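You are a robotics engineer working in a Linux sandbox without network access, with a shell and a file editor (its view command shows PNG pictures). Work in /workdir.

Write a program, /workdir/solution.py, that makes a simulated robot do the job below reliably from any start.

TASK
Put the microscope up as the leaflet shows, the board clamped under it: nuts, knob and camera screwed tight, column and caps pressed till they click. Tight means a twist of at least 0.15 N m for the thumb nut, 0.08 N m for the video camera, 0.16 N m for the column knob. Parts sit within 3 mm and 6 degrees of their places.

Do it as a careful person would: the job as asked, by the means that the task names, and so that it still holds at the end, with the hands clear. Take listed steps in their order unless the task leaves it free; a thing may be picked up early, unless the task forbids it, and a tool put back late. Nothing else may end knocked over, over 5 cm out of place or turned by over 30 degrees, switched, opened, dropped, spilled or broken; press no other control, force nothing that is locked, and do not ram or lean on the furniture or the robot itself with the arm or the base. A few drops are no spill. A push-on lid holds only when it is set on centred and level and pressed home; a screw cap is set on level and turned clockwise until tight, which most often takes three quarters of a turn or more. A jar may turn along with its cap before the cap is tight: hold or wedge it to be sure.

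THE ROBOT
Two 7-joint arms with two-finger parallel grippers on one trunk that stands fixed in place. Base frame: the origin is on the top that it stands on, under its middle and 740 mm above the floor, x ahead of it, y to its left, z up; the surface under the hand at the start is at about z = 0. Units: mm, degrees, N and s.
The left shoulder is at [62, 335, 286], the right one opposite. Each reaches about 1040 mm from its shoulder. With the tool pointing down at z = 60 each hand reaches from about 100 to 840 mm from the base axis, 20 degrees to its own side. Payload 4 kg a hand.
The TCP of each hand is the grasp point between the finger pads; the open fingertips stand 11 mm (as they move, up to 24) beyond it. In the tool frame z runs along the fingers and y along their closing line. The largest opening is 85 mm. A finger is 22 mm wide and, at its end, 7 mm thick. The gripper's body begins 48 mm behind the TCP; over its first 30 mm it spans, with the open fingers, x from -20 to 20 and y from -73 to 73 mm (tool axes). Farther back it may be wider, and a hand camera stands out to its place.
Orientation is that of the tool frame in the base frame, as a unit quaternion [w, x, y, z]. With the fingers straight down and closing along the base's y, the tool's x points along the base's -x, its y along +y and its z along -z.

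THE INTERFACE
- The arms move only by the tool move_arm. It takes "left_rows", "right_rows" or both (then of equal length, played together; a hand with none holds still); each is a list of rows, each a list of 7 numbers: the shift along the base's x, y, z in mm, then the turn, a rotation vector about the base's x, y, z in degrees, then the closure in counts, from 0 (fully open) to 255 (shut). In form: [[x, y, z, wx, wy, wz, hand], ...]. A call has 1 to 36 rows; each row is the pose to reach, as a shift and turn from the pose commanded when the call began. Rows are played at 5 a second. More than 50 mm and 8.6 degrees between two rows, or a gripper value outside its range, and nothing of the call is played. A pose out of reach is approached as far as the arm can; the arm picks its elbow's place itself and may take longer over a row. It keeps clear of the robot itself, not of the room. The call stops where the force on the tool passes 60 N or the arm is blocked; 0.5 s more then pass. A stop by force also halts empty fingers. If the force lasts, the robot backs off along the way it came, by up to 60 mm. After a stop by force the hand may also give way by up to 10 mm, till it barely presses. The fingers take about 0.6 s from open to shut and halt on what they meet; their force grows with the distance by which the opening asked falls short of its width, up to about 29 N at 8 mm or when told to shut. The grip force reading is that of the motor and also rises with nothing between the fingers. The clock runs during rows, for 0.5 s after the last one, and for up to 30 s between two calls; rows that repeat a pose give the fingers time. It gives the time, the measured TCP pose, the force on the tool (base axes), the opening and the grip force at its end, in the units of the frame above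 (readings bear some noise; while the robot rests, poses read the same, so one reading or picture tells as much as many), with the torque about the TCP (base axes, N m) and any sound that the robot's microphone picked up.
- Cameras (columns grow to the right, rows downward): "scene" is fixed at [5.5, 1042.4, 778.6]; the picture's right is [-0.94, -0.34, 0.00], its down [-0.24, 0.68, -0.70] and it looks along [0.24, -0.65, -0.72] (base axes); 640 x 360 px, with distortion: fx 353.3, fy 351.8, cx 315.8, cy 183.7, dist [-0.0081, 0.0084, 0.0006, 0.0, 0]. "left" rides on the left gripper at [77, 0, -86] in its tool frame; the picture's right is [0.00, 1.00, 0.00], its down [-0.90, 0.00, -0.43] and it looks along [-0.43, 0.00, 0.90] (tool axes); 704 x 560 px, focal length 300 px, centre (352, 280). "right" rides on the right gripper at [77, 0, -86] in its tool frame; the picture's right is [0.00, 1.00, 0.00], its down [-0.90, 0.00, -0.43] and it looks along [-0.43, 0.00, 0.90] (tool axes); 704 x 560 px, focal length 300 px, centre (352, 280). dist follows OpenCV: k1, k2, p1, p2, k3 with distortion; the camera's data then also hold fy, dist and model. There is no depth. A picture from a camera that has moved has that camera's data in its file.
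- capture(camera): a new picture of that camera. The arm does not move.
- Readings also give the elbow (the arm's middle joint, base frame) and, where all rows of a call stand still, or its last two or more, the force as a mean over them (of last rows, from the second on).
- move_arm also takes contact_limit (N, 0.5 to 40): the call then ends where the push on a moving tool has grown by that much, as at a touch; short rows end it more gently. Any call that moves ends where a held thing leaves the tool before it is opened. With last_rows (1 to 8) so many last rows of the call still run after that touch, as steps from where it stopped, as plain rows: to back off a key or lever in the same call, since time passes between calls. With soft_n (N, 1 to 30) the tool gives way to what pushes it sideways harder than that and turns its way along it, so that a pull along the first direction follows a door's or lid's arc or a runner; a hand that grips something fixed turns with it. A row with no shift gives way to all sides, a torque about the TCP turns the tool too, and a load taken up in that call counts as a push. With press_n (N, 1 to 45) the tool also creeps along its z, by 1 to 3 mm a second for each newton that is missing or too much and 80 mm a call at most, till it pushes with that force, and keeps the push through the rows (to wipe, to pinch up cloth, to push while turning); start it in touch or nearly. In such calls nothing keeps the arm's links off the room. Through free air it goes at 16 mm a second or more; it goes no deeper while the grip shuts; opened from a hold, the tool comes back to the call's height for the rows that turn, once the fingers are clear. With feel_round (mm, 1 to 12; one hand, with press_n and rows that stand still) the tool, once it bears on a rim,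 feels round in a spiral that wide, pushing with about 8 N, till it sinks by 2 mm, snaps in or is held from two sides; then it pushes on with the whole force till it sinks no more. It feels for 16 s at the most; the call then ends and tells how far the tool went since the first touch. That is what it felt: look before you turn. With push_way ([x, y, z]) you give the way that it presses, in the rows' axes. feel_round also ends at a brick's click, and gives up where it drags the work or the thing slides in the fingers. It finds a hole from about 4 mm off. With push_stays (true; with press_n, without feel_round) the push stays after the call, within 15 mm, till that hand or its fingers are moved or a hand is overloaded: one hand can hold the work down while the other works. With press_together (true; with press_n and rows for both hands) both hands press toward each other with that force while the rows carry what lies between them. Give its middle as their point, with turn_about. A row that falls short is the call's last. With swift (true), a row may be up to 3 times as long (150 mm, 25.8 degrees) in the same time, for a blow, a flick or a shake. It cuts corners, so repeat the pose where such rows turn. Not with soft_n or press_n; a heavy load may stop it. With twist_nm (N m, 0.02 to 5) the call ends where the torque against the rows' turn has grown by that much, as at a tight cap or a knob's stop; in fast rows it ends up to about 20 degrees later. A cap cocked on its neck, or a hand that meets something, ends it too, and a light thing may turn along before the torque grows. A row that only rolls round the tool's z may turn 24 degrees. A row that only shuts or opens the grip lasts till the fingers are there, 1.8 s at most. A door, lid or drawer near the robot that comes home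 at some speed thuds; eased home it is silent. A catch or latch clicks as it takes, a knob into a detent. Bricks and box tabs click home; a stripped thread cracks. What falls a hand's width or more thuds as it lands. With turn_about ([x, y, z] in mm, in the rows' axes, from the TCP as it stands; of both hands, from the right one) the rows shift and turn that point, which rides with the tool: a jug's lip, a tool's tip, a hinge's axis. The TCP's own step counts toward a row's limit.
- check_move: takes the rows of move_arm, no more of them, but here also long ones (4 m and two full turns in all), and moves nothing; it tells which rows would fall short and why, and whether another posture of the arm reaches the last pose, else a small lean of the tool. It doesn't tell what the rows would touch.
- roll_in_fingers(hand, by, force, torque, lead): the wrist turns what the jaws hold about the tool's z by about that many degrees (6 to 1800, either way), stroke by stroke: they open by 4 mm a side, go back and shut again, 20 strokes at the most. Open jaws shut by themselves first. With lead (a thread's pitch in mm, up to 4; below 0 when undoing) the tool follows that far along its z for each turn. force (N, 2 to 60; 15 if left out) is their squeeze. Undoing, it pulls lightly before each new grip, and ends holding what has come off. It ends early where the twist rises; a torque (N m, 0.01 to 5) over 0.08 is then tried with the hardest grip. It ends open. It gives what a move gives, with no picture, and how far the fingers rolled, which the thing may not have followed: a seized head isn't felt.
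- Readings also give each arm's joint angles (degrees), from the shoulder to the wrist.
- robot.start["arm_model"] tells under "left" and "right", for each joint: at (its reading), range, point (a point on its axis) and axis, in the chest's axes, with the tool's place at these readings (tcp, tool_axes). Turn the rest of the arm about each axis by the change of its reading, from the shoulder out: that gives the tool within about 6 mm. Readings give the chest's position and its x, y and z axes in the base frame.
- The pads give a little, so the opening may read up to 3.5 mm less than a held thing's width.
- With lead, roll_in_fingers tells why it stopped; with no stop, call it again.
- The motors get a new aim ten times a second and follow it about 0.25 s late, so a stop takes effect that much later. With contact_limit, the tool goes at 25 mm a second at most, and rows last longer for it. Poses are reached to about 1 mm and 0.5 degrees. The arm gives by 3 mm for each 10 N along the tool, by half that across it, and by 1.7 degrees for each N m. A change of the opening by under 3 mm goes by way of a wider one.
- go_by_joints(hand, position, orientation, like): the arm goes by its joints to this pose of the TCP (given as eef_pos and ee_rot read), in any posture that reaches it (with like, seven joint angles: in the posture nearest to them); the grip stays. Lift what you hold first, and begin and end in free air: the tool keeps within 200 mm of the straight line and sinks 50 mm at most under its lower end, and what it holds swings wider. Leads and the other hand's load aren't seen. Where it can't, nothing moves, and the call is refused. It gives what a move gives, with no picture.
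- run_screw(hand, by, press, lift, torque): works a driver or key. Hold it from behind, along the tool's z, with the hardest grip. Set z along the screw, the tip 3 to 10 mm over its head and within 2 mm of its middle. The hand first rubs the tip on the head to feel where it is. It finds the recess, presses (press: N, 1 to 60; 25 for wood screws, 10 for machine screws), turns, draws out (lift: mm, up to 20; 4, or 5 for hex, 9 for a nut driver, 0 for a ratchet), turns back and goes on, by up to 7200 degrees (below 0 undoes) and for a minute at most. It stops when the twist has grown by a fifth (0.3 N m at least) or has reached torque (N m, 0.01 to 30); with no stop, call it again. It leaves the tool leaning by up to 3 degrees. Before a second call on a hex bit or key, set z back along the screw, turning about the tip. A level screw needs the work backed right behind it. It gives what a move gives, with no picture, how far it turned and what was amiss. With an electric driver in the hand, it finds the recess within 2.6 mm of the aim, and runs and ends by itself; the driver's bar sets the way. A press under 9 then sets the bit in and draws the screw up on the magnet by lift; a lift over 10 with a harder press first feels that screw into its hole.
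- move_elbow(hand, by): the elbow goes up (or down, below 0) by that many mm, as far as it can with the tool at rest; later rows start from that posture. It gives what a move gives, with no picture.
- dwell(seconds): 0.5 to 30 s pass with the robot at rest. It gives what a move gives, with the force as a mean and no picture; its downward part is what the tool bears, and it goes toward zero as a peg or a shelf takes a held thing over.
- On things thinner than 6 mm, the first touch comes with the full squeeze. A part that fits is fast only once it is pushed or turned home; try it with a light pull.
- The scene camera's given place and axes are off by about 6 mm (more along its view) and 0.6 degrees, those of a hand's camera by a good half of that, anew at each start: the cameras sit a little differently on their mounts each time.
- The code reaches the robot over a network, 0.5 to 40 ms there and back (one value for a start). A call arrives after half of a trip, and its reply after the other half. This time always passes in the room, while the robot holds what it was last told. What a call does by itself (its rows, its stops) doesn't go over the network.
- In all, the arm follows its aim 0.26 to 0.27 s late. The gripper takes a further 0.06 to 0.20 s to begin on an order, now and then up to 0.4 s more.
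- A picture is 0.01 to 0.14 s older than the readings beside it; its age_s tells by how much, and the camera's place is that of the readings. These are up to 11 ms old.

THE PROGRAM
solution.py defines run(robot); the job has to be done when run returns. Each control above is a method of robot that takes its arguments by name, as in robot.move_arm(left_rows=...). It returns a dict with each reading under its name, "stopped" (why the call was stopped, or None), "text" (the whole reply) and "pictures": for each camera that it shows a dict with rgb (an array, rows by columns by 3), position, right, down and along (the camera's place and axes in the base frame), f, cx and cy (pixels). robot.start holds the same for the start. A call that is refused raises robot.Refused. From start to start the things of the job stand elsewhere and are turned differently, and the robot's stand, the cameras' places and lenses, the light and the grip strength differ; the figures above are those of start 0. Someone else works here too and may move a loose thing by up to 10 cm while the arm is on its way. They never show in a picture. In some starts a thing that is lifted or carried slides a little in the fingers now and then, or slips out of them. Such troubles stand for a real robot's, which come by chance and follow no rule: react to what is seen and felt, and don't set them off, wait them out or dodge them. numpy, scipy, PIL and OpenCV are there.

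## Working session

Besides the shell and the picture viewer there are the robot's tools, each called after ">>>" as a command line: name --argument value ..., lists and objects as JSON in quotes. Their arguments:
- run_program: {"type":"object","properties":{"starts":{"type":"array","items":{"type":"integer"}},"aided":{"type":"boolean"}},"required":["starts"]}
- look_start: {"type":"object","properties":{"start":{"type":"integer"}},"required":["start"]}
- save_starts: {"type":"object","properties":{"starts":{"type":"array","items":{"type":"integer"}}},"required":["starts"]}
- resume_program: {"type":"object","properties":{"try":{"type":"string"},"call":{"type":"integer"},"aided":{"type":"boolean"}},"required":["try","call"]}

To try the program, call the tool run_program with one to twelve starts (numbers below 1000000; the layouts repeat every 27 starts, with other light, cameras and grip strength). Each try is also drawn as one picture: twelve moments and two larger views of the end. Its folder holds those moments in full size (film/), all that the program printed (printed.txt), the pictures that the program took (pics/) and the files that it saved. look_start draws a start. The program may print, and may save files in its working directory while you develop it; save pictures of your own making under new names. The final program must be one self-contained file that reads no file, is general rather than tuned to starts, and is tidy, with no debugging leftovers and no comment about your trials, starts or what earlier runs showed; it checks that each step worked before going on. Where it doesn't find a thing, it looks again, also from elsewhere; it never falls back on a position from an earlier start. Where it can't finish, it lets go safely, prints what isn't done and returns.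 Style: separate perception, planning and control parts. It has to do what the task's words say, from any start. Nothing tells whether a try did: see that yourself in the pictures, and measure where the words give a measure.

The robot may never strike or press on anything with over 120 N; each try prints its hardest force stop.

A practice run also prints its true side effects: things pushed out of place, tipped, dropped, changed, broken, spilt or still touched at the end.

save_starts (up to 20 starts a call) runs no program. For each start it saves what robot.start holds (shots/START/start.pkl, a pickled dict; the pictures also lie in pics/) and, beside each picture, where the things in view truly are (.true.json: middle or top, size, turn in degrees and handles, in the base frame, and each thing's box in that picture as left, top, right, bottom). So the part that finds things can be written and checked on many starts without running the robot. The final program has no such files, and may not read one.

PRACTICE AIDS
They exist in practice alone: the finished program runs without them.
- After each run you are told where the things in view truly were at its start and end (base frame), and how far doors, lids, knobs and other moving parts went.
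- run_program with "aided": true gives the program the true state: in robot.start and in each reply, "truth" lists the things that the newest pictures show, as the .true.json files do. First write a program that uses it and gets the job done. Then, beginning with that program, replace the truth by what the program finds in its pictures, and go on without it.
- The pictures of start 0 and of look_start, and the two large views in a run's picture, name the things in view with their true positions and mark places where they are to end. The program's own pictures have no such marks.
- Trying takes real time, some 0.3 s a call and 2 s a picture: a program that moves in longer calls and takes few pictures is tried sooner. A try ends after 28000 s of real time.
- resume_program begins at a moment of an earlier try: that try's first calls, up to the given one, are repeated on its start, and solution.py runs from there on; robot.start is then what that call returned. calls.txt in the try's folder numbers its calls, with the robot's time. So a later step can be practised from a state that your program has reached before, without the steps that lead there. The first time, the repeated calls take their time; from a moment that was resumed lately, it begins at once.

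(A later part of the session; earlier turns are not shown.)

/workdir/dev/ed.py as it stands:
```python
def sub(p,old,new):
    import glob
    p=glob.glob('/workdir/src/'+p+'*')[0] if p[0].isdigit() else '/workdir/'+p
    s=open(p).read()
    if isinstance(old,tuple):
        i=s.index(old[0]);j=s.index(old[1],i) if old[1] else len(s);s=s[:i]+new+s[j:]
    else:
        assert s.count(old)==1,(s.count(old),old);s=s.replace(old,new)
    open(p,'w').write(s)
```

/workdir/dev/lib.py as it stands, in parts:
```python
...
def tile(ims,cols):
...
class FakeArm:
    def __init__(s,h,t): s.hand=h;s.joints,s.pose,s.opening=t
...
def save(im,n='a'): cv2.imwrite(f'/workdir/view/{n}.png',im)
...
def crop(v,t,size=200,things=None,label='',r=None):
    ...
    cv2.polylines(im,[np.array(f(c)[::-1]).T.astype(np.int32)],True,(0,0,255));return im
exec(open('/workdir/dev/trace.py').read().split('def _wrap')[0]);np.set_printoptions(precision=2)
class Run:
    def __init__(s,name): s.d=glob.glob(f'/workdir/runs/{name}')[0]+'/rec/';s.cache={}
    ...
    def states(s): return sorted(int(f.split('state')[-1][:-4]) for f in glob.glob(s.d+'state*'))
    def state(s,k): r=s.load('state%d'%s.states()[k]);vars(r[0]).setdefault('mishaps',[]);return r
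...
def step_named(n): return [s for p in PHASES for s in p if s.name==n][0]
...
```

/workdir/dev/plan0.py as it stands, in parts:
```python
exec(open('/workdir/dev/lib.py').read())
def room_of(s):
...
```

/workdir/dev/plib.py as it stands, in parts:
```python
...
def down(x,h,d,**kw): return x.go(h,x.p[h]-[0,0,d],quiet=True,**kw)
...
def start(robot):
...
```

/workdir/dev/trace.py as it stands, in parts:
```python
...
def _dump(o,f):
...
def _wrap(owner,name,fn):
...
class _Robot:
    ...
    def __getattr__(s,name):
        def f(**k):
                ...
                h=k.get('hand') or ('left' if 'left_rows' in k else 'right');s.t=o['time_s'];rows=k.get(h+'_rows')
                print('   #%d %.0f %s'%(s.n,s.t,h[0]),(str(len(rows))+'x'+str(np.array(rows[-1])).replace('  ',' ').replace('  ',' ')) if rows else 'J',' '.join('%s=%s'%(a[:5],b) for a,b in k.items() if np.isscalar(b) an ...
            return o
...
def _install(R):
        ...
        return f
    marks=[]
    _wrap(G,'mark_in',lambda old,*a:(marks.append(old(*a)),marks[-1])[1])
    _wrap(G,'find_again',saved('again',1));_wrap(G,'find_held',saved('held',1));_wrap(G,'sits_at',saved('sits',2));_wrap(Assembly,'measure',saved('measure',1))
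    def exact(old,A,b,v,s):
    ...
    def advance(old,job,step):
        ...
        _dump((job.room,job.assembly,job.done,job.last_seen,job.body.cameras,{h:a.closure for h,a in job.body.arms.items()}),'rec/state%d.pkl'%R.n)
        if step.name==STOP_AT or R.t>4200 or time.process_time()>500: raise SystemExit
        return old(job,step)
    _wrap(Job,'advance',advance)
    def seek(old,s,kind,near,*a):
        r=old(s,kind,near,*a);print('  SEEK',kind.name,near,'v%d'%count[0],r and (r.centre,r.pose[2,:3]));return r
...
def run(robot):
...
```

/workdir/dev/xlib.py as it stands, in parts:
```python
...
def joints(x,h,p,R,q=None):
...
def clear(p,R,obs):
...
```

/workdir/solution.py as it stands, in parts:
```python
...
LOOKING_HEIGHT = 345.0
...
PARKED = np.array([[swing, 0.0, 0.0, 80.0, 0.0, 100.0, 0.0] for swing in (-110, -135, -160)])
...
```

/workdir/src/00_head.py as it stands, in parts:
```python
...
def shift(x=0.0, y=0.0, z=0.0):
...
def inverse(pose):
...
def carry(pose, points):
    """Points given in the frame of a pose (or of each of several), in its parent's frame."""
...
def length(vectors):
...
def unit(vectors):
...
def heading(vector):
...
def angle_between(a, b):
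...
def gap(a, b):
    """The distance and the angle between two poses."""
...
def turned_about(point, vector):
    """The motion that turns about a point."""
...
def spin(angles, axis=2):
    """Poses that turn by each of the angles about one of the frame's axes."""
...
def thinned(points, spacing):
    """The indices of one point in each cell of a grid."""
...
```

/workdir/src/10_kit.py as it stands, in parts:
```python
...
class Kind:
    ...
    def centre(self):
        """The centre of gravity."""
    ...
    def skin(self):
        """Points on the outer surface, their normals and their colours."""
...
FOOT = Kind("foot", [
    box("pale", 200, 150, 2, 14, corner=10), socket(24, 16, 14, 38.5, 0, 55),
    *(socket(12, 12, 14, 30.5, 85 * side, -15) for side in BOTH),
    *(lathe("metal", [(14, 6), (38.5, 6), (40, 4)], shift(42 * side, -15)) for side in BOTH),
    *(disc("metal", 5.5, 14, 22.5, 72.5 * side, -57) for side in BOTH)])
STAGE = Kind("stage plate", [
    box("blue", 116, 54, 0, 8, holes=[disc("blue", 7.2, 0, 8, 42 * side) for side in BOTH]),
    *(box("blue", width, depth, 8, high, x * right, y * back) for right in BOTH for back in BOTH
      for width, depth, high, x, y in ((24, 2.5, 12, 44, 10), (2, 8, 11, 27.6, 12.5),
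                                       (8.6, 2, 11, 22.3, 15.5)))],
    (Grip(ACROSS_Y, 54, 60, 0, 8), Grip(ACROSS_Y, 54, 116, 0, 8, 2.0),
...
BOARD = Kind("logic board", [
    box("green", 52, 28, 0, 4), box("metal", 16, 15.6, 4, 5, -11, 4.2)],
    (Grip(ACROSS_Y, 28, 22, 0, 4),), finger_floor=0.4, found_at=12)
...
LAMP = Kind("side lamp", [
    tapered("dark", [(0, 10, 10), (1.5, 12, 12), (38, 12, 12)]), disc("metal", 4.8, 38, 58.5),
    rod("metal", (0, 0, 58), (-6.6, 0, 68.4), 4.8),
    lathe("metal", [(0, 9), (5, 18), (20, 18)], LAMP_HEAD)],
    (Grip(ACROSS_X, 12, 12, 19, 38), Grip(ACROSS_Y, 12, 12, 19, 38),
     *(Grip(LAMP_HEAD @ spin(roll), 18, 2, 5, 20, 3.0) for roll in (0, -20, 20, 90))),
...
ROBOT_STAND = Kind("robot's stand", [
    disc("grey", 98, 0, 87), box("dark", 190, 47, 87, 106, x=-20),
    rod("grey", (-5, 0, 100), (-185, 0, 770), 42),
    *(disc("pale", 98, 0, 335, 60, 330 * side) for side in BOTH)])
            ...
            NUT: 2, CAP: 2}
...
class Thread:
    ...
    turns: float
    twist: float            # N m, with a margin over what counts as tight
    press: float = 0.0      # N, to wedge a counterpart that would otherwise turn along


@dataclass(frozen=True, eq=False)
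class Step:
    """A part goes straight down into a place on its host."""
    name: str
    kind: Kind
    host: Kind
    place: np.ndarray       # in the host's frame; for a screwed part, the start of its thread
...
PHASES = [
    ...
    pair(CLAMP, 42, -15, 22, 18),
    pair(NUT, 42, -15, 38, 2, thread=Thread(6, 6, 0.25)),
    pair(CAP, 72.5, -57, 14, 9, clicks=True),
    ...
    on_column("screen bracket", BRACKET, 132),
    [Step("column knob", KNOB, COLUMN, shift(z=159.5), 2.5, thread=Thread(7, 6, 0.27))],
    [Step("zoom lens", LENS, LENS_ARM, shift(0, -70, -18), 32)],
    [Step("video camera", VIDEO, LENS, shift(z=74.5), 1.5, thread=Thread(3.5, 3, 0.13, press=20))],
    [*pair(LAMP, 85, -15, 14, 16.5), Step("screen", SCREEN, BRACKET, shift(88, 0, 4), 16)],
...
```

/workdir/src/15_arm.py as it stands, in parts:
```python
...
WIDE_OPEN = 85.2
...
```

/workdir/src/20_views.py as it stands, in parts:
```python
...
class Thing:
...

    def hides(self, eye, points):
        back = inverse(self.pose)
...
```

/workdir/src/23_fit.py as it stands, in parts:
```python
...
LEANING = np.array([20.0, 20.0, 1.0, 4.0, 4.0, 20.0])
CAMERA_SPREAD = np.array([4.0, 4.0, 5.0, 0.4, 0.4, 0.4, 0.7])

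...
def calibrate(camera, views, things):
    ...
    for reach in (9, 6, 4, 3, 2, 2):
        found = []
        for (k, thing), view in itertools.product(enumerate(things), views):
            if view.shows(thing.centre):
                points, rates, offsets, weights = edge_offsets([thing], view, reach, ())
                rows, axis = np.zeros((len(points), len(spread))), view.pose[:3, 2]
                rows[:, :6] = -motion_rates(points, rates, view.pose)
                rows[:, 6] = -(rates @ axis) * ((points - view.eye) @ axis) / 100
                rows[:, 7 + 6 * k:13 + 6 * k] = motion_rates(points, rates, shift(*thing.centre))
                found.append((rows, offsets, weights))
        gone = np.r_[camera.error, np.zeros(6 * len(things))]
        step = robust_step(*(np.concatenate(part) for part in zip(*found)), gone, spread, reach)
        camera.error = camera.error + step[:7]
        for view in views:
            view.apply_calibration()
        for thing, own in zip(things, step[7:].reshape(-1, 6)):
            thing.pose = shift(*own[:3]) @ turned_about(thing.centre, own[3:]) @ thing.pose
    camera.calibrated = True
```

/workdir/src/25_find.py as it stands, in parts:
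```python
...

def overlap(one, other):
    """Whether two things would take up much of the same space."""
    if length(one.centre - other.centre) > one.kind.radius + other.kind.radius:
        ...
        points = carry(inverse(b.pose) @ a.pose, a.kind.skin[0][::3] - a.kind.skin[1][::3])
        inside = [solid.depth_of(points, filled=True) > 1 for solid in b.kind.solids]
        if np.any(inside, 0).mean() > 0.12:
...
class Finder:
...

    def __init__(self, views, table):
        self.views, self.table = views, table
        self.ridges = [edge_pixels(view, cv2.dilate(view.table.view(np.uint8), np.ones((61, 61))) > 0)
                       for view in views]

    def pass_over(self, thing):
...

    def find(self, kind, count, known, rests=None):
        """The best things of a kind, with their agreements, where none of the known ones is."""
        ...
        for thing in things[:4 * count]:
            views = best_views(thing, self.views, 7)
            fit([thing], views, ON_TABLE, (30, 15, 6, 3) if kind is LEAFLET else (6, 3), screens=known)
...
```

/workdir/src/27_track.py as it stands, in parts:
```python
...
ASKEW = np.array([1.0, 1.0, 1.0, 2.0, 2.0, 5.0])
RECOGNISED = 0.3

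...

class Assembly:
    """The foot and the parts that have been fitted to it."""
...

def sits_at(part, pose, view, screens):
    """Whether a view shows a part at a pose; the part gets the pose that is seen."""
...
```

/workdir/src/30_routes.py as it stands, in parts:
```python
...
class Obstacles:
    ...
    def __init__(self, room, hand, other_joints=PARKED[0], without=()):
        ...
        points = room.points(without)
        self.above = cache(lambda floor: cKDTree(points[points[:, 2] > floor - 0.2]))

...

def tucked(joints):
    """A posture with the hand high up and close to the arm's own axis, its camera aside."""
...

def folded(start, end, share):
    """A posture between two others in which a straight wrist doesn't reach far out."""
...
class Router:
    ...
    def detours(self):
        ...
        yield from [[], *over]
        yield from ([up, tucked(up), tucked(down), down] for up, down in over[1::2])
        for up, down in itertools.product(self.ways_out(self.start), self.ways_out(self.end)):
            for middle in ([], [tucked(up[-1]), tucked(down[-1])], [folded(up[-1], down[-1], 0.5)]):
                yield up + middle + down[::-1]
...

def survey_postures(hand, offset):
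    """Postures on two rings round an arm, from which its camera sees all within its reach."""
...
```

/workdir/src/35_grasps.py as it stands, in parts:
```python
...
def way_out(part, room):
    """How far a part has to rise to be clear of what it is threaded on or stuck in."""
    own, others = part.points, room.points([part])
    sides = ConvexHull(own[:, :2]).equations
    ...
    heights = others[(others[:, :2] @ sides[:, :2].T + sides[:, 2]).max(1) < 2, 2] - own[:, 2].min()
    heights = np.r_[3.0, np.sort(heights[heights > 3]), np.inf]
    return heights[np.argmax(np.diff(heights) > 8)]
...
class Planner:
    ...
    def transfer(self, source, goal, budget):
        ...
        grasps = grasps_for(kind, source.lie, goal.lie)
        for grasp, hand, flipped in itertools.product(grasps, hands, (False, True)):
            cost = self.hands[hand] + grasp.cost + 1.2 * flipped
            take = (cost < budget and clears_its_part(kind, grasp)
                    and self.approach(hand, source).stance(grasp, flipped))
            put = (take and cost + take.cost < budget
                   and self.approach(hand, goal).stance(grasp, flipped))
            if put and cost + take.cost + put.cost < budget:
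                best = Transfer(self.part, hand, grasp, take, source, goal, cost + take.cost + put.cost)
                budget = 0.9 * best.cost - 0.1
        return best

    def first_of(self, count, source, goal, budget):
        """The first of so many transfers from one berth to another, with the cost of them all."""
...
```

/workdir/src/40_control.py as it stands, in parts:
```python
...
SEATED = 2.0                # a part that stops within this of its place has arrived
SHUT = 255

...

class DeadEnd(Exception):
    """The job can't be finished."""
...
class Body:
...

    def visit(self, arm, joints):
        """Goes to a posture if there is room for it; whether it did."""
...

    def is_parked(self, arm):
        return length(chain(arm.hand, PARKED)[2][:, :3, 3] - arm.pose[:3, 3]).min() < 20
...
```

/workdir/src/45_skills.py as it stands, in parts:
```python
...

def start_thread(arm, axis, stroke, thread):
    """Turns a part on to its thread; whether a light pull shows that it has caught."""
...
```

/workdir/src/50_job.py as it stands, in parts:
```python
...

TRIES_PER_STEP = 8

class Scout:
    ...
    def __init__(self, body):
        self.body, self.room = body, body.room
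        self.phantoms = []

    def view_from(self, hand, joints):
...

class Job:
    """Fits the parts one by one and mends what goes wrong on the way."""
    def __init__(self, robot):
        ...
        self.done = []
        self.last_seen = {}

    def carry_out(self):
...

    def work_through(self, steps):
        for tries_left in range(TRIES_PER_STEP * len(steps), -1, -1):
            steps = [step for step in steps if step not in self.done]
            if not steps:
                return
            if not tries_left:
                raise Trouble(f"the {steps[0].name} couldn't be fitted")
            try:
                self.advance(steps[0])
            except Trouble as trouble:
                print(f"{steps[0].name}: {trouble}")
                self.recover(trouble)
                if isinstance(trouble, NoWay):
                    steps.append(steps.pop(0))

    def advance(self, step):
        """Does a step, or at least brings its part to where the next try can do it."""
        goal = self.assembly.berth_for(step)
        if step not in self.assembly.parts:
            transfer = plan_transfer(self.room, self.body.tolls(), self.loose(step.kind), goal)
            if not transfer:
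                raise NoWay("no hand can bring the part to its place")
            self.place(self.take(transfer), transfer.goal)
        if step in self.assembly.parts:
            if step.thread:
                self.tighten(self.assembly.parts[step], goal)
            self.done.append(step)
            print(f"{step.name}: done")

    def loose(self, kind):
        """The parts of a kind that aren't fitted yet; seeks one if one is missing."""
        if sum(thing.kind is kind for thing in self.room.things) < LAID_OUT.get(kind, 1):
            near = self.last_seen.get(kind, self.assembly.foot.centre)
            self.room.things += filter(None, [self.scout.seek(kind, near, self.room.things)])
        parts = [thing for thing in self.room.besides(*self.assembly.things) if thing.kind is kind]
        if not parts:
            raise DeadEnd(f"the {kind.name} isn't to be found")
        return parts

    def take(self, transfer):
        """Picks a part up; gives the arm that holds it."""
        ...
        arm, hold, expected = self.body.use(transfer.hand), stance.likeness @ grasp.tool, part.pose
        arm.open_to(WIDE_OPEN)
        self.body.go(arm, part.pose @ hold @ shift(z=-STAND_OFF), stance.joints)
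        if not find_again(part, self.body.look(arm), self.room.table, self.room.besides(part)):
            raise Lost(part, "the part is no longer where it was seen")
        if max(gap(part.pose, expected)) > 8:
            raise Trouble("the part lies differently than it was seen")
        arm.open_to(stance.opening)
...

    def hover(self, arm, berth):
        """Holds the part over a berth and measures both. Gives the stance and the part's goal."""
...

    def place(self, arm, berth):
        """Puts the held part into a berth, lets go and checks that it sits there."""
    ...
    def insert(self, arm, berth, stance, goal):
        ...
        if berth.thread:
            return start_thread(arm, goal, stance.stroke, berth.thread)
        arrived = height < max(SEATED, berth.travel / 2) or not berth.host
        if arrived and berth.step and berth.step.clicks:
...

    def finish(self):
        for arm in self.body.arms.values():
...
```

```bash
cd /workdir && python - <<'E'
exec(open('dev/ed.py').read())
sub('30',('def tucked(','def folded('),'''def tucked(start, end):
    """Two postures between which the hand swings high up and close to the arm's own axis."""
    roll = np.copysign(90.0, start[6] + end[6])
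    return [np.array([joints[0], -22.0, 0.0, 92.0, 0.0, 104.0, roll]) for joints in (start, end)]


''')
sub('30','[up, tucked(up), tucked(down), down]','[up, *tucked(up, down), down]')
sub('30','[tucked(up[-1]), tucked(down[-1])]','tucked(up[-1], down[-1])')
open('dev/plan0.py','a').write('')
open('dev/lib.py','a').write('''def built(room,upto):
    A=Assembly([t for t in room.things if t.kind is FOOT][0])
    for st in [s for p in PHASES for s in p]:
        if st.name==upto: break
        t=[t for t in room.besides(*A.things) if t.kind is st.kind][0];t.pose=A.berth_for(st).pose@shift(z=-st.thread.run if st.thread else 0);A.parts[st]=t
    return A
''')
E
cat > dev/prof.py <<'E'
exec(open('dev/plan0.py').read().split("if __name__")[0])
R=Run('029_start21');room,A,*_=R.state(0);bare=Room(room.table,[Thing(ROBOT_STAND,np.eye(4))]);ob=Obstacles(bare,'left')
print([len(Router(ob,PARKED[0],j,WIDE_OPEN).route() or []) for j in survey_postures('left',0)[[0,1,12,13,14]]])
import cProfile,pstats
A=built(room,'right side lamp');goal=A.berth_for(step_named('right side lamp'));lamps=[t for t in room.things if t.kind is LAMP]
cProfile.run("tr=plan_transfer(room,{'left':0,'right':0},lamps,goal)",'/tmp/p');print(tr.cost,tr.part.centre,tr.goal.pose[:3,3])
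pstats.Stats('/tmp/p').sort_stats('cumtime').print_stats(16)
E
python dev/prof.py | grep -v "^$" | cut -c1-120 | sed 's/  */ /g'
```

```text
[4, 4, 4, 4, 4]
18.371610724120774 [ 773.94 -193.83 10.35] [448.05 -40.52 6.07]
Tue Dec 22 18:30:51 2026 /tmp/p
 19687706 function calls (19687538 primitive calls) in 73.310 seconds
 Ordered by: cumulative time
 List reduced from 269 to 16 due to restriction <16>
 ncalls tottime percall cumtime percall filename:lineno(function)
 1 0.000 0.000 73.317 73.317 {built-in method builtins.exec}
 1 0.006 0.006 73.317 73.317 <string>:1(<module>)
 1 0.000 0.000 73.311 73.311 /workdir/src/35_grasps.py:306(plan_transfer)
 66/5 0.001 0.000 72.947 14.589 /workdir/src/35_grasps.py:255(first_of)
 185 0.142 0.001 72.280 0.391 /workdir/src/35_grasps.py:239(transfer)
 46190 0.072 0.000 70.838 0.002 /workdir/src/35_grasps.py:189(stance)
 24997 0.681 0.000 70.766 0.003 /workdir/src/35_grasps.py:194(best_stance)
 22014 0.050 0.000 52.553 0.002 /workdir/src/35_grasps.py:171(room_at)
 22014 2.694 0.000 52.502 0.002 /workdir/src/30_routes.py:61(room_for_arm)
 99046 46.657 0.000 51.368 0.001 /workdir/src/30_routes.py:43(room_for_balls)
 38516 1.128 0.000 49.167 0.001 /workdir/src/30_routes.py:52(room_for_hand)
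 22018 0.158 0.000 4.924 0.000 /workdir/src/15_arm.py:103(link_middles)
 33514 1.407 0.000 3.907 0.000 /workdir/src/15_arm.py:34(posture)
 256420 1.496 0.000 3.685 0.000 /workdir/src/00_head.py:91(spin)
 22022 0.608 0.000 3.220 0.000 /workdir/src/15_arm.py:24(chain)
 126827 0.574 0.000 2.037 0.000 /workdir/src/00_head.py:55(length)
```

```bash
cd /workdir && python - <<'E'
exec(open('dev/ed.py').read())
sub('30','cKDTree(points[points[:, 2] > floor - 0.2]))','''cKDTree(points[points[:, 2] > floor - 0.2],
                                                 compact_nodes=False, balanced_tree=False))''')
sub('35',('        for grasp, hand, flipped in itertools.product(grasps','    def first_of'),'''        for grasp, hand, flipped in itertools.product(grasps, hands, (False, True)):
            cost = self.hands[hand] + grasp.cost + 1.2 * flipped
            ends = self.approach(hand, source), self.approach(hand, goal)
            for end in sorted(ends, key=lambda approach: -len(approach.stances)):
                stance = cost < budget and clears_its_part(kind, grasp) and end.stance(grasp, flipped)
                cost += stance.cost if stance else np.inf
            if cost < budget:
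                best = Transfer(self.part, hand, grasp, ends[0].stance(grasp, flipped), source, goal, cost)
                budget = 0.9 * cost - 0.1
        return best

''')
E
python dev/prof.py | grep -v "^$" | cut -c1-120 | sed 's/  */ /g' | head -18
```

```text
[4, 4, 4, 4, 4]
18.371610724120774 [ 773.94 -193.83 10.35] [448.05 -40.52 6.07]
Tue Dec 22 18:34:18 2026 /tmp/p
 6044464 function calls (6044296 primitive calls) in 9.371 seconds
 Ordered by: cumulative time
 List reduced from 270 to 16 due to restriction <16>
 ncalls tottime percall cumtime percall filename:lineno(function)
 1 0.000 0.000 9.372 9.372 {built-in method builtins.exec}
 1 0.001 0.001 9.372 9.372 <string>:1(<module>)
 1 0.000 0.000 9.371 9.371 /workdir/src/35_grasps.py:306(plan_transfer)
 66/5 0.001 0.000 8.996 1.799 /workdir/src/35_grasps.py:255(first_of)
 185 0.250 0.001 8.333 0.045 /workdir/src/35_grasps.py:239(transfer)
 40180 0.023 0.000 6.642 0.000 /workdir/src/35_grasps.py:189(stance)
 9467 0.128 0.000 6.619 0.001 /workdir/src/35_grasps.py:194(best_stance)
 8015 0.190 0.000 3.496 0.000 /workdir/src/30_routes.py:53(room_for_hand)
 18950 2.417 0.000 3.181 0.000 /workdir/src/30_routes.py:44(room_for_balls)
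 2920 0.006 0.000 3.046 0.001 /workdir/src/35_grasps.py:171(room_at)
 2920 0.336 0.000 3.040 0.001 /workdir/src/30_routes.py:62(room_for_arm)
```

```bash
cd /workdir && python - <<'E'
exec(open('dev/ed.py').read())
# threads
sub('10',"    twist: float            # N m, with a margin over what counts as tight","    twist: float            # N m, what counts as tight")
sub('10','Thread(6, 6, 0.25)','Thread(6, 6, 0.15)');sub('10','Thread(7, 6, 0.27)','Thread(7, 6, 0.16)');sub('10','Thread(3.5, 3, 0.13, press=20)','Thread(3.5, 2.85, 0.08, press=16)')
sub('10','''that would otherwise turn along
''','''that would otherwise turn along

    def depth_after(self, turns):
        return self.run * min(turns / self.turns, 1.0)

    def twist_after(self, turns):
        """The twist at which to stop, with a margin that shrinks as the thread runs out."""
        return self.twist * float(np.interp(turns - self.turns, (-1.5, -0.4, 1.0), (1.8, 1.4, 1.07)))
''')
sub('45',('def start_thread(',''),'''def holds_fast(arm):
    """Whether what the fingers hold stands a light pull."""
    seat = arm.pose
    arm.rise(4.0, 0.6, contact_limit=TOUCH + 1)
    fast = bool(arm.stopped)
    arm.glide(seat, CREEP)
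    return fast


def start_thread(arm, axis, stroke, thread):
    """Turns a part on to its thread. Gives the turns made, or zero if it hasn't caught."""
    turned = -arm.swing(axis, -stroke, twist_nm=thread.twist_after(0), **pressing(4.0))
    arm.ease()
    return turned / 360 if turned > stroke / 2 and (thread.press or holds_fast(arm)) else 0.0


def screw_down(arm, axis, tool, stance, width, thread, turns):
    """Turns a part on, stroke by stroke, until it has stood the twist twice in a row.

    Gives whether it did, and the turns that the part has made in all."""
    most, stops, push = max(turns, thread.turns) + 2, 0, pressing(thread.press)
    while stops < 2 and turns < most and arm.shut_on(width):
        if thread.press:
            arm.press(thread.press)
        stroke = stance.stroke / (2 if stops else 1)
        turns -= arm.swing(axis, -stroke, thread.depth_after(stroke / 360),
                           twist_nm=thread.twist_after(turns), **push) / 360
        stops = stops + 1 if "torque" in arm.stopped else 0
        if stops == 2:
            arm.swing(axis, -REBOUND, **push)
        elif arm.stopped and not stops:
            most = turns
        if thread.press:
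            arm.ease()
        arm.open_to(stance.opening)
        start = shift(z=-thread.depth_after(turns)) @ tool
        arm.swing(axis, heading((start @ inverse(arm.pose))[:3, 0]), arm.pose[2, 3] - start[2, 3])
        arm.settle(start, 0.6)
    return stops == 2 and turns > thread.turns - 1.2, turns


def let_down(arm):
    """Lowers what the hand holds until it touches something, and lets go."""
    for _ in range(5):
        arm.rise(-100.0, WALK, contact_limit=TOUCH)
        if arm.stopped:
            break
    withdraw(arm, arm.opening + 16)
''')
sub('40','SHUT = 255','REBOUND = 10.0              # how far the hand swings back after a stop by twist\nSHUT = 255')
sub('40','''class DeadEnd(''','''class Moved(Trouble):
    """Something has to be planned anew, as it stands differently than it was seen."""


class DeadEnd(''')
sub('40',('    def visit(','    def is_parked'),'''    def stand_off(self, arm, tool, stance):
        """Brings the empty hand before a pose, its fingers wide open if there is room for that."""
        tool = tool @ shift(z=-STAND_OFF)
        roomy = self.obstacles(arm).room_for_hand(np.array([arm.pose, tool]), WIDE_OPEN).min() > 6
        arm.open_to(WIDE_OPEN if roomy else min(arm.opening, stance.opening))
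        self.go(arm, tool, stance.joints)

    def has_room(self, arm, joints):
        """Which of some postures an arm can take with ample room round it."""
        room = Obstacles(self.room, arm.hand, without=[arm.part]).room_for_arm(joints, WIDE_OPEN)
        return (room > 16) & (slack(joints).min(-1) > 0)

    def visit(self, arm, joints):
        """Goes to a posture if there is room for it; whether it did."""
        return self.has_room(arm, joints[None])[0] and self.travel(arm, joints)

''')
# perception of fallen things
sub('25','''    def __init__(self, views, table):
        self.views, self.table = views, table
        self.ridges = [edge_pixels(view, cv2.dilate(view.table.view(np.uint8), np.ones((61, 61))) > 0)
                       for view in views]
''','''    def __init__(self, views, table, anywhere=False):
        self.views, self.table, self.ridges = views, table, []
        for view in views:
            by_table = cv2.dilate(view.table.view(np.uint8), np.ones((61, 61))) > 0
            self.ridges.append(edge_pixels(view, by_table | anywhere))
''')
sub('25',('    def find(self, kind','            views = best_views'),'''    def candidates(self, kind, count, known, rests):
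        """Roughly placed things of a kind where none of the known ones is, the likeliest first."""
        found = [self.guesses(Thing(kind, rest)) for rest in rests]
        poses, merits = (np.concatenate(part) for part in zip(*found))
        things = [Thing(kind, pose) for pose in poses[apart(poses, merits, kind, 3 * count)]]
        return [thing for thing in things if not any(overlap(thing, other) for other in known)][:count]

    def find(self, kind, count, known, rests=None):
        """The best things of a kind with their agreements."""
        marks, chosen = {}, []
        for thing in self.candidates(kind, 4 * count, known, rests or kind.usual_rests):
''')
sub('25','''def overlap(one, other):
    """Whether two things would take up much of the same space."""''','''def overlap(one, other, filled=True):
    """Whether two things, their holes filled or not, would take up much of the same space."""''')
sub('25','solid.depth_of(points, filled=True)','solid.depth_of(points, filled)')
sub('27','class Assembly:','''def ledges(things, near):
    """The heights, roughly, of the level faces round a place on which something could come to lie."""
    faces = [thing.points[thing.kind.skin[1] @ thing.pose[2, :3] > 0.9]
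             for thing in things if thing.kind is not ROBOT_STAND]
    points = np.concatenate(faces)
    points = points[length((points - near)[:, :2]) < 220]
    heights, counts = np.unique(np.round(points[thinned(points, 8.0), 2] / 14), return_counts=True)
    return sorted({0.0, *14 * heights[counts > 8]})


def laid_flat(thing, others):
    """A copy of a thing that rests squarely on what is under it."""
    kind = thing.kind
    rest = min((alike for rest in kind.rests for alike in rest @ kind.likenesses),
               key=lambda rest: angle_between(rest[2, :3], thing.pose[2, :3]))
    up = thing.pose[:3, :3] @ rest[2, :3]
    flat = Thing(kind, turned_about(thing.centre, unit(np.cross(up, Z)) * angle_between(up, Z)) @ thing.pose)
    bottom = flat.pose[2, 3] - rest[2, 3]
    heights = flat.heights_under(np.concatenate([other.points for other in others]), -2.0)
    return Thing(kind, shift(z=heights[heights < bottom + 9].max(initial=0.0) - bottom) @ flat.pose)


def find_fallen(kind, views, table, others, near, guesses=()):
    """Things of a kind with their agreements, however and on whatever they lie; the best first."""
    rests = [shift(z=height) @ rest for rest in kind.rests for height in ledges(others, near)]
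    twins = [other for other in others if other.kind is kind]
    things = Finder(views, table, anywhere=True).candidates(kind, 10, twins, rests + kind.usual_rests)
    marks = {}
    for thing in things + [Thing(kind, pose) for pose in guesses]:
        fit([thing], views, ANYHOW, (10, 6, 4, 2), screens=others)
        flat = laid_flat(thing, others)
        fit([flat], views, ON_TABLE, (4, 2), screens=others)
        for trial, trust in ((flat, 1.0), (thing, 0.9)):
            if not any(overlap(trial, other, filled=other in twins) for other in others):
                marks[trial] = trust * np.mean([mark_in([trial], view, others) for view in
                                                best_views(trial, views, 4)])
    return sorted(marks.items(), key=lambda found: -found[1])


class Assembly:''')
sub('23','CAMERA_SPREAD =','ANYHOW = np.full(6, 20.0)\nCAMERA_SPREAD =')
sub('20','''    def hides(self, eye, points):''','''    def heights_under(self, points, margin):
        """The heights of those points that fall within its outline as seen from above."""
        sides = ConvexHull(self.points[:, :2]).equations
        points = points[length((points - self.centre)[:, :2]) < self.kind.radius + margin]
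        return points[(points[:, :2] @ sides[:, :2].T + sides[:, 2]).max(1) < margin, 2]

    def hides(self, eye, points):''')
sub('35',('    own, others = part.points','    heights = np.r_[3.0'),'''    heights = part.heights_under(room.points([part]), 2.0) - part.points[:, 2].min()
''')
sub('27',('def sits_at(',''),'''def is_at(part, pose):
    """Whether a part is well within the task's tolerance of a pose."""
    pose = likest(part.kind, pose, part.pose)
    return length(part.centre - carry(pose, part.kind.centre)) < 2.4 and gap(part.pose, pose)[1] < 5


def sits_at(part, pose, view, screens):
    """Whether a view shows a part at a pose; the part gets the pose that is seen."""
    trials = [Thing(part.kind, start) for start in (pose, part.pose)]
    for trial in trials:
        fit([trial], [view], ASKEW, (6, 3, 2), screens=screens)
    part.pose = pose
    return adopt_best(part, trials, view, screens) and is_at(part, pose)
''')
sub('50','''        self.phantoms = []
''','')
sub('50','TRIES_PER_STEP = 8','TRIES_PER_STEP = 14')
sub('50',('    def seek(','class Job:'),'''    def views_round(self, place, height, hands):
        """Views of a place from up to four sides, taken with the tool about so high above it."""
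        postures = {hand: postures_round(hand, place, height) for hand in hands}
        postures = {hand: [side[self.body.has_room(self.body.arms[hand], side)] for side in sides]
                    for hand, sides in postures.items()}
        hand = max(hands, key=lambda hand: sum(map(len, postures[hand])) / 8 - self.body.tolls()[hand])
        arm = self.body.use(hand)
        return [self.body.look(arm) for side in postures[hand]
                if any(self.body.travel(arm, joints) for joints in side[:3])]

    def sweeps(self, near, hands):
        """Sets of views, each with a place that it shows: first round one, then ever farther off."""
        yield self.views_round(near * (1, 1, 0), LOOKING_HEIGHT - 40, hands), near
        stops = [(hand, joints) for hand in hands for offset in (0.0, 0.5)
                 for joints in survey_postures(hand, offset)]
        places = np.array([chain(*stop)[2][:3, 3] for stop in stops])
        left = [k for k in np.argsort(length(places - near)) if self.room.table.depth_of(places[k]) > -40]
        while left:
            own = [k for k in left if stops[k][0] == stops[left[0]][0]]
            group = sorted(own, key=lambda k: length(places[k] - places[own[0]]))[:4]
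            left = [k for k in left if k not in group]
            yield list(filter(None, [self.view_from(*stops[k]) for k in group])), places[group].mean(0)

    def seek_foot(self, near, hand):
        for views, _ in self.sweeps(near, [hand]):
            for foot, mark in Finder(views, self.room.table).find(FOOT, 1, []) if views else ():
                if mark > CONVINCING:
                    return foot
        raise DeadEnd("the foot isn't to be found")

    def seek(self, kind, near, guesses):
        """Looks for a part that has gone astray, and makes sure of it from close by."""
        hands = [hand for hand in HANDS if self.body.cameras[hand].calibrated] or HANDS
        table, others, checked = self.room.table, self.room.things, []
        for views, place in self.sweeps(near, hands):
            for rough, mark in find_fallen(kind, views, table, others, place, guesses) if views else ():
                if mark < 0.6 * RECOGNISED or any(length(rough.centre - spot) < 50 for spot in checked):
                    continue
                checked.append(rough.centre)
                close = self.views_round(rough.centre, 90 + kind.radius, hands) or views
                for thing, mark in find_fallen(kind, close, table, others, rough.centre, [rough.pose])[:1]:
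                    if mark > RECOGNISED:
                        return thing
        return None


''')
sub('50','''        self.last_seen = {}
''','''        self.last_seen = {}     # for each kind, where a part of it went astray
        self.turns = {}         # for each step, how far its part has been screwed on
        self.aim = None         # the tool pose that was last aimed for
''')
sub('50',('    def work_through(','    def take('),'''    def work_through(self, steps):
        """Does the steps of one phase; one that is barred for now is put off."""
        barred = 0
        for tries_left in range(TRIES_PER_STEP * len(steps), -1, -1):
            steps = [step for step in steps if step not in self.done]
            if not steps:
                return
            if not tries_left or barred > len(steps):
                raise DeadEnd(f"the {steps[0].name} couldn't be fitted")
            try:
                self.advance(steps[0])
                barred = 0
            except Trouble as trouble:
                print(f"{steps[0].name}: {trouble}")
                self.recover(trouble)
                if isinstance(trouble, NoWay):
                    barred += 1
                    steps.append(steps.pop(0))

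    def advance(self, step):
        """Does a step, or at least brings its part to where the next try can do it."""
        goal, fitted = self.assembly.berth_for(step), self.assembly.parts
        parts = [] if step in fitted else self.loose(goal)
        for part in parts:
            if is_at(part, goal.pose) and not (step.clicks or step.thread):
                fitted[step], part.pose = part, goal.pose
        if step not in fitted:
            transfer = plan_transfer(self.room, self.body.tolls(), parts, goal)
            if not transfer:
                self.forget(parts[-1])
                raise NoWay("no hand can bring the part to its place")
            self.place(self.take(transfer), transfer.goal)
        if step in fitted:
            if step.thread:
                self.tighten(fitted[step], goal)
            self.done.append(step)
            self.room.mishaps.clear()
            print(f"{step.name}: done")

    def forget(self, part):
        self.room.things.remove(part)
        self.last_seen[part.kind] = part.centre

    def loose(self, berth):
        """The parts for a berth that aren't fitted yet; seeks one if one is missing."""
        kind = berth.kind
        if sum(thing.kind is kind for thing in self.room.things) < LAID_OUT.get(kind, 1):
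            near = self.last_seen.get(kind, self.assembly.foot.centre)
            on_its_way = [shift(z=rise) @ berth.pose for rise in np.arange(0, berth.travel + 5, 10)]
            self.room.things += filter(None, [self.scout.seek(kind, near, on_its_way)])
        parts = [thing for thing in self.room.besides(*self.assembly.things) if thing.kind is kind]
        if not parts:
            raise DeadEnd(f"the {kind.name} isn't to be found")
        return parts

''')
sub('50','''        arm.open_to(WIDE_OPEN)
        self.body.go(arm, part.pose @ hold @ shift(z=-STAND_OFF), stance.joints)
''','''        self.aim = part.pose @ hold
        self.body.stand_off(arm, self.aim, stance)
''')
sub('50','raise Trouble("the part lies differently','raise Moved("the part lies differently')
sub('50',('    def hover(','    def place('),'''    def check_grasp(self, arm):
        """Measures how the part sits in the fingers, twice if it has slid. Gives the last view."""
        for last in (False, True):
            view, expected = self.body.look(arm), arm.part.pose
            seen = find_held(arm.part, view, arm.pose, arm.opening)
            if last or seen and max(gap(arm.part.pose, expected)) < 6:
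                arm.grasp = Grasp(inverse(arm.part.pose) @ arm.pose, arm.grasp.width)
                return view
            arm.rise(40.0, WALK, contact_limit=TOUCH)

    def hover(self, arm, berth):
        """Holds the part over a berth and measures both. Gives the stance and the part's goal."""
        for _ in range(4):
            approach = Approach(self.body.obstacles(arm), berth, leeway=LEAST_ROOM)
            stance = approach.stance(arm.grasp, is_flipped(arm.joints))
            if not stance:
                raise Trouble("the part can't be put in its place as it is held")
            self.aim = berth.pose @ stance.likeness @ arm.grasp.tool
            over = shift(z=berth.travel + HOVER)
            self.body.go(arm, over @ self.aim, stance.joints)
            view = self.check_grasp(arm)
            if berth.host in self.assembly.things and not self.assembly.measure(view, self.room):
                self.find_assembly(arm)
            elif max(gap(self.aim, berth.pose @ stance.likeness @ arm.grasp.tool)) < 6:
                return stance, self.assembly.exact(berth, view, self.room.things) @ stance.likeness
        raise Trouble("the part and its place can't be brought in line")

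    def find_assembly(self, arm):
        self.assembly.move_to(self.scout.seek_foot(self.assembly.foot.centre, arm.hand).pose)

''')
sub('50','''            over = shift(z=berth.travel + HOVER)
            self.body.go(arm, over @ self.aim, stance.joints)''','''            self.body.go(arm, shift(z=berth.travel + HOVER) @ self.aim, stance.joints)''')
sub('50','''            return start_thread(arm, goal, stance.stroke, berth.thread)
''','''            self.turns[berth.step] = start_thread(arm, goal, stance.stroke, berth.thread)
            return self.turns[berth.step] > 0
''')
sub('50',('        arm.open_to(WIDE_OPEN)\n        self.body.go(arm, berth.pose @ hold','    def finish('),'''        self.aim = berth.pose @ hold
        self.body.stand_off(arm, self.aim, stance)
        view = self.body.look(arm)
        if not self.assembly.measure(view, self.room):
            self.find_assembly(arm)
            raise Trouble("the microscope wasn't where it was seen")
        if max(gap(berth.pose @ hold, self.aim)) > 8:
            raise Moved("the microscope stands differently than it was seen")
        axis, step, thread = self.assembly.exact(berth, view, self.room.things), berth.step, berth.thread
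        arm.open_to(stance.opening)
        tight = False
        if close_in(arm, shift(z=-thread.depth_after(self.turns[step])) @ axis @ hold, width):
            tight, self.turns[step] = screw_down(arm, axis, axis @ hold, stance, width, thread,
                                                 self.turns[step])
            fast = tight or arm.shut_on(width) and (thread.press or holds_fast(arm))
        else:
            fast = arm.opening > width / 2
        withdraw(arm, stance.opening)
        if not fast:
            del self.assembly.parts[step]
            raise Lost(part, "the part has come off its thread")
        part.pose = berth.pose @ shift(z=-thread.depth_after(self.turns[step]))
        if not tight:
            raise Trouble("the part didn't get tight")

    def recover(self, trouble):
        """Gets the hands empty and the picture of the room right after a trouble."""
        if isinstance(trouble, Lost):
            self.forget(trouble.part)
        elif not isinstance(trouble, (Moved, NoWay)) and self.aim is not None:
            self.room.mishaps.append(self.aim)
        for arm in self.body.arms.values():
            try:
                if arm.part:
                    self.set_down(arm)
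            except Lost as lost:
                self.forget(lost.part)
            if arm.closure == SHUT:
                arm.rise(HOVER, WALK)
                arm.open_to(arm.grasp.width if arm.grasp else WIDE_OPEN)

    def set_down(self, arm):
        """Leaves the held part at a free place; if it can't rest there, just as it is held."""
        part, planner = arm.part, Planner(self.room, {}, arm.part)
        berths = (berth for berth in planner.stopovers
                  if planner.approach(arm.hand, berth).stance(arm.grasp, is_flipped(arm.joints)))
        for berth in itertools.islice(berths, 3):
            try:
                return self.place(arm, berth)
            except Trouble as trouble:
                if not arm.part:
                    raise Lost(part, str(trouble)) from None
        for spot in planner.free_spots(3):
            tool = shift(*spot + (part.kind.radius + HOVER) * Z - part.centre) @ arm.pose
            if self.body.visit(arm, posture(arm.hand, tool, is_flipped(arm.joints))):
                break
        let_down(arm)
        return self.forget(part)

''')
sub('30','def survey_postures(','''def postures_round(hand, place, height):
    """For each of four sides, postures from which the camera sees a place; the best first."""
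    outward = heading(place - SHOULDER[hand])
    return [posture(hand, np.array([
        shift(*place) @ spin(outward) @ spin(-lean, 1) @ spin(side + aside) @ DOWN
        @ shift(0.36 * above - 46, 0, -above)
        for above in (height, height + 90, height + 200) for lean in (0, 25, -20) for aside in (0, 25, -25)]))
        for side in (45, 135, 225, 315)]


def survey_postures(''')
s=open('dev/trace.py').read()
s=s.replace("""    def seek(old,s,kind,near,*a):""","""    def fallen(old,kind,views,*a):
        _dump((kind,views)+a,'rec/fallen%d.pkl'%views[-1].number);t=time.process_time();r=old(kind,views,*a);print('   fallen v%d x%d'%(views[-1].number,len(views)),*['%.2f %s %s;'%(m,t.centre.round(),(10*t.pose[2,:3]).round()) for t,m in r[:2]],'%.0fs'%(time.process_time()-t));marks.clear();return r
    _wrap(G,'find_fallen',fallen)
    if DROP:
        rng=np.random.default_rng(int(abs(R.start['left_eef_pos'][0])*10));dropped=set()
        def drop(arm):
            if arm.part and arm.part.kind not in dropped and rng.random()<DROP:
                dropped.add(arm.part.kind);print('  DROP',arm.part.kind.name,arm.part.centre)
                R.move_arm(**{arm.hand+'_rows':[[0]*6+[int(max(0,3*(85-arm.opening-10)))]]});arm.play([arm.pose]);arm.play([arm.pose]*2)
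        _wrap(Arm,'follow',lambda old,arm,route:all(old(arm,[j]) and not drop(arm) for j in route))
    def seek(old,s,kind,near,*a):""")
s=s.replace("if step.name==STOP_AT or R.t>4200 or time.process_time()>500: raise SystemExit","tried.append(step)\n        if step.name==STOP_AT or R.t>TMAX or time.process_time()>600 or tried.count(step)>7: raise SystemExit")
s=s.replace("    marks=[]\n","    marks=[];tried=[]\n")
s=s.replace("'Tz %.2f op %.1f q3 %.0f'%(o[h+'_torque'][2],o[h+'_opening'],","'Tz %.2f op %.1f g%.0f q3 %.0f'%(o[h+'_torque'][2],o[h+'_opening'],o[h+'_grip_force'],")
open('dev/trace.py','w').write(s)
sub('mk',"STOP_AT='$2'","STOP_AT='$2';DROP=${DROP:-0};TMAX=${TMAX:-2900}")
E
./mk; python - <<'E'
exec(open('dev/lib.py').read())
R=Run('029_start20');print(R.states())
E
./sm 029_start20 | grep -E "SEEK|==" | head -20
```

```text
[64, 86, 121, 132, 145, 172, 205, 229]
== stage plate call 64 t 105 cpu 35
== stage plate call 86 t 182 cpu 37
 SEEK stage plate [240.8 232.5 48.6] v33 (array([241.4, 232.2, 21.7]), array([-0., 0., -1]))
== stage plate call 121 t 245 cpu 48
== stage plate call 132 t 274 cpu 49
 SEEK stage plate [300 60 58] v40 (array([339.6, 59.9, 21.7]), array([-0., -0., -1]))
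== stage plate call 145 t 309 cpu 60
== stage plate call 172 t 377 cpu 73
== logic board call 205 t 432 cpu 75
== logic board call 229 t 474 cpu 76
 SEEK logic board [240.8 231.1 32] v98 None
```

```bash
cd /workdir && python - <<'E'
exec(open('dev/lib.py').read())
R=Run('029_start20');ims=[]
for k,kind,vs in ((1,STAGE,range(30,34)),(3,STAGE,range(37,41)),(7,BOARD,range(49,53))):
    room,A,done,last,cams,_=R.state(k);V=[R.view(n) for n in vs];t=time.process_time()
    r=find_fallen(kind,V,room.table,room.things,last[kind]);print(ledges(room.things,last[kind]),'%.0fs'%(time.process_time()-t),*['\n %.2f %s %s;'%(m,t.centre.round(),(10*t.pose[2,:3]).round()) for t,m in r[:5]])
    ims+=[crop(v,r[0][0],200) for v in V[:2]]
save(tile(ims,6))
E
```

```text
[0.0, np.float64(14.0), np.float64(28.0), np.float64(42.0)] 3s 
 0.79 [241. 232.  22.] [  0.  -0. -10.]; 
 0.79 [241. 232.  22.] [  0.  -0. -10.]; 
 0.79 [241. 232.  22.] [ -0.   0. -10.]; 
 0.78 [241. 232.  22.] [ -0.   0. -10.]; 
 0.78 [241. 232.  22.] [ -0.   0. -10.];
[0.0, np.float64(14.0), np.float64(28.0), np.float64(42.0), np.float64(70.0), np.float64(98.0)] 3s 
 0.74 [344.  59.  20.] [  2.   0. -10.]; 
 0.74 [344.  59.  20.] [ -2.  -0. -10.]; 
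 0.74 [344.  59.  20.] [ -2.  -0. -10.]; 
 0.74 [344.  59.  20.] [ -2.  -0. -10.]; 
 0.74 [344.  59.  20.] [  2.   0. -10.];
[0.0, np.float64(14.0), np.float64(28.0), np.float64(42.0)] 2s 
 0.66 [240. 232.  24.] [-0. -0. 10.]; 
 0.59 [240. 232.  25.] [-0. -1. 10.]; 
 0.54 [240. 233.  25.] [ -0.  -0. -10.]; 
 0.54 [240. 233.  25.] [ -0.  -0. -10.]; 
 0.54 [241. 232.  25.] [ -0.   0. -10.];
```

View /workdir/view/a.png

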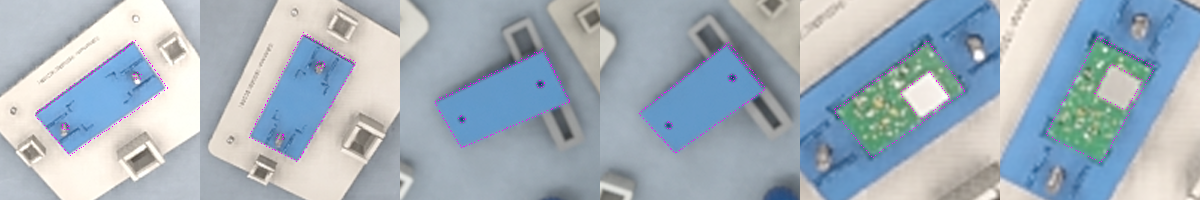

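```bash
cd /workdir && python - <<'E'
exec(open('dev/ed.py').read())
sub('27',('    marks = {}\n    for thing in things + [','class Assembly:'),'''    found = []
    for thing in things + [Thing(kind, pose) for pose in guesses]:
        fit([thing], views, ANYHOW, (10, 6, 4, 2), screens=others)
        flat = laid_flat(thing, others)
        fit([flat], views, ON_TABLE, (4, 2), screens=others)
        for trial, trust in ((flat, 1.0), (thing, 0.9)):
            if not any(overlap(trial, other, filled=other in twins) for other in others):
                own = best_views(trial, views, 4)
                mark = trust * np.mean([mark_in([trial], view, others) for view in own])
                mark *= np.interp(misfit(trial, others), (1, 5), (1, 0.7))
                extent = np.mean([len(outline([trial], view, others)[0]) for view in own])
                found.append(((mark - CHANCE) * extent, trial, mark))
    return [(thing, mark) for _, thing, mark in sorted(found, key=lambda entry: -entry[0])]


''')
sub('27','def find_fallen(','''def misfit(thing, others):
    """How far a thing is sunk into the table or into others, or else how far it floats from them."""
    points = thing.points
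    depths = [solid.depth_of(carry(inverse(other.pose), points)).max()
              for other in others for solid in other.kind.solids]
    return abs(max(-points[:, 2].min(), *depths))


def find_fallen(''')
sub('27','RECOGNISED = 0.3','CHANCE, RECOGNISED = 0.18, 0.3     # marks of agreement between a thing and a picture')
sub('50','mark < 0.6 * RECOGNISED','mark < CHANCE')
E
cat > dev/fall0.py <<'E'
exec(open('dev/lib.py').read())
R=Run('029_start20');ims=[]
for k,kind,vs in ((1,STAGE,range(30,34)),(3,STAGE,range(37,41)),(7,BOARD,range(49,53))):
    room,A,done,last,cams,_=R.state(k);V=[R.view(n) for n in vs];t=time.process_time();b=A.berth_for(step_named(kind.name))
    r=find_fallen(kind,V,room.table,room.things,last[kind],[b.pose]);seen=[]
    for t,m in r:
        key=(10*t.pose[2,:3]).round().tolist()
        if key not in seen and len(seen)<3: seen.append(key);print(k,'%.2f'%m,t.centre.round(),key,is_at(t,b.pose))
E
python dev/fall0.py
```

```text
1 0.59 [241. 232.  23.] [-0.0, 0.0, 10.0] False
1 0.79 [241. 232.  22.] [0.0, -0.0, -10.0] False
3 0.74 [344.  59.  20.] [-2.0, -0.0, -10.0] False
3 0.74 [344.  59.  20.] [2.0, 0.0, -10.0] False
3 0.63 [343.  61.  28.] [0.0, 0.0, -10.0] False
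7 0.66 [240. 232.  24.] [-0.0, -0.0, 10.0] True
7 0.58 [240. 232.  25.] [-0.0, -1.0, 10.0] False
7 0.54 [240. 233.  25.] [-0.0, -0.0, -10.0] False
```

```bash
cd /workdir && ./mk && python dev/plan0.py 0 3 2>&1 | cut -c1-400
```

```text
0 37s column VIA  l 10.7=1.0+0.1+0.2 w24 tilt 0/-0 2.7s | side lamp VIA rack l 16.4=5.2+0.1+3.2 w12 tilt -22/65 12.0s | side lamp VIA  l 16.1=1.5+0.1+0.1 w12 tilt -6/-5 3.9s | side lamp VIA rack r 12.0=5.1+1.0+0.6 w12 tilt -33/55 1.6s
3 19s side lamp VIA rack r 15.3=5.1+0.7+0.7 w12 tilt -44/45 6.4s | side lamp VIA  r 15.1=1.4+0.1+0.4 w12 tilt 2/2 0.8s | left side lamp l 10.7=7.7+2.8+0.2 w12 tilt 63/-25 0.3s
```

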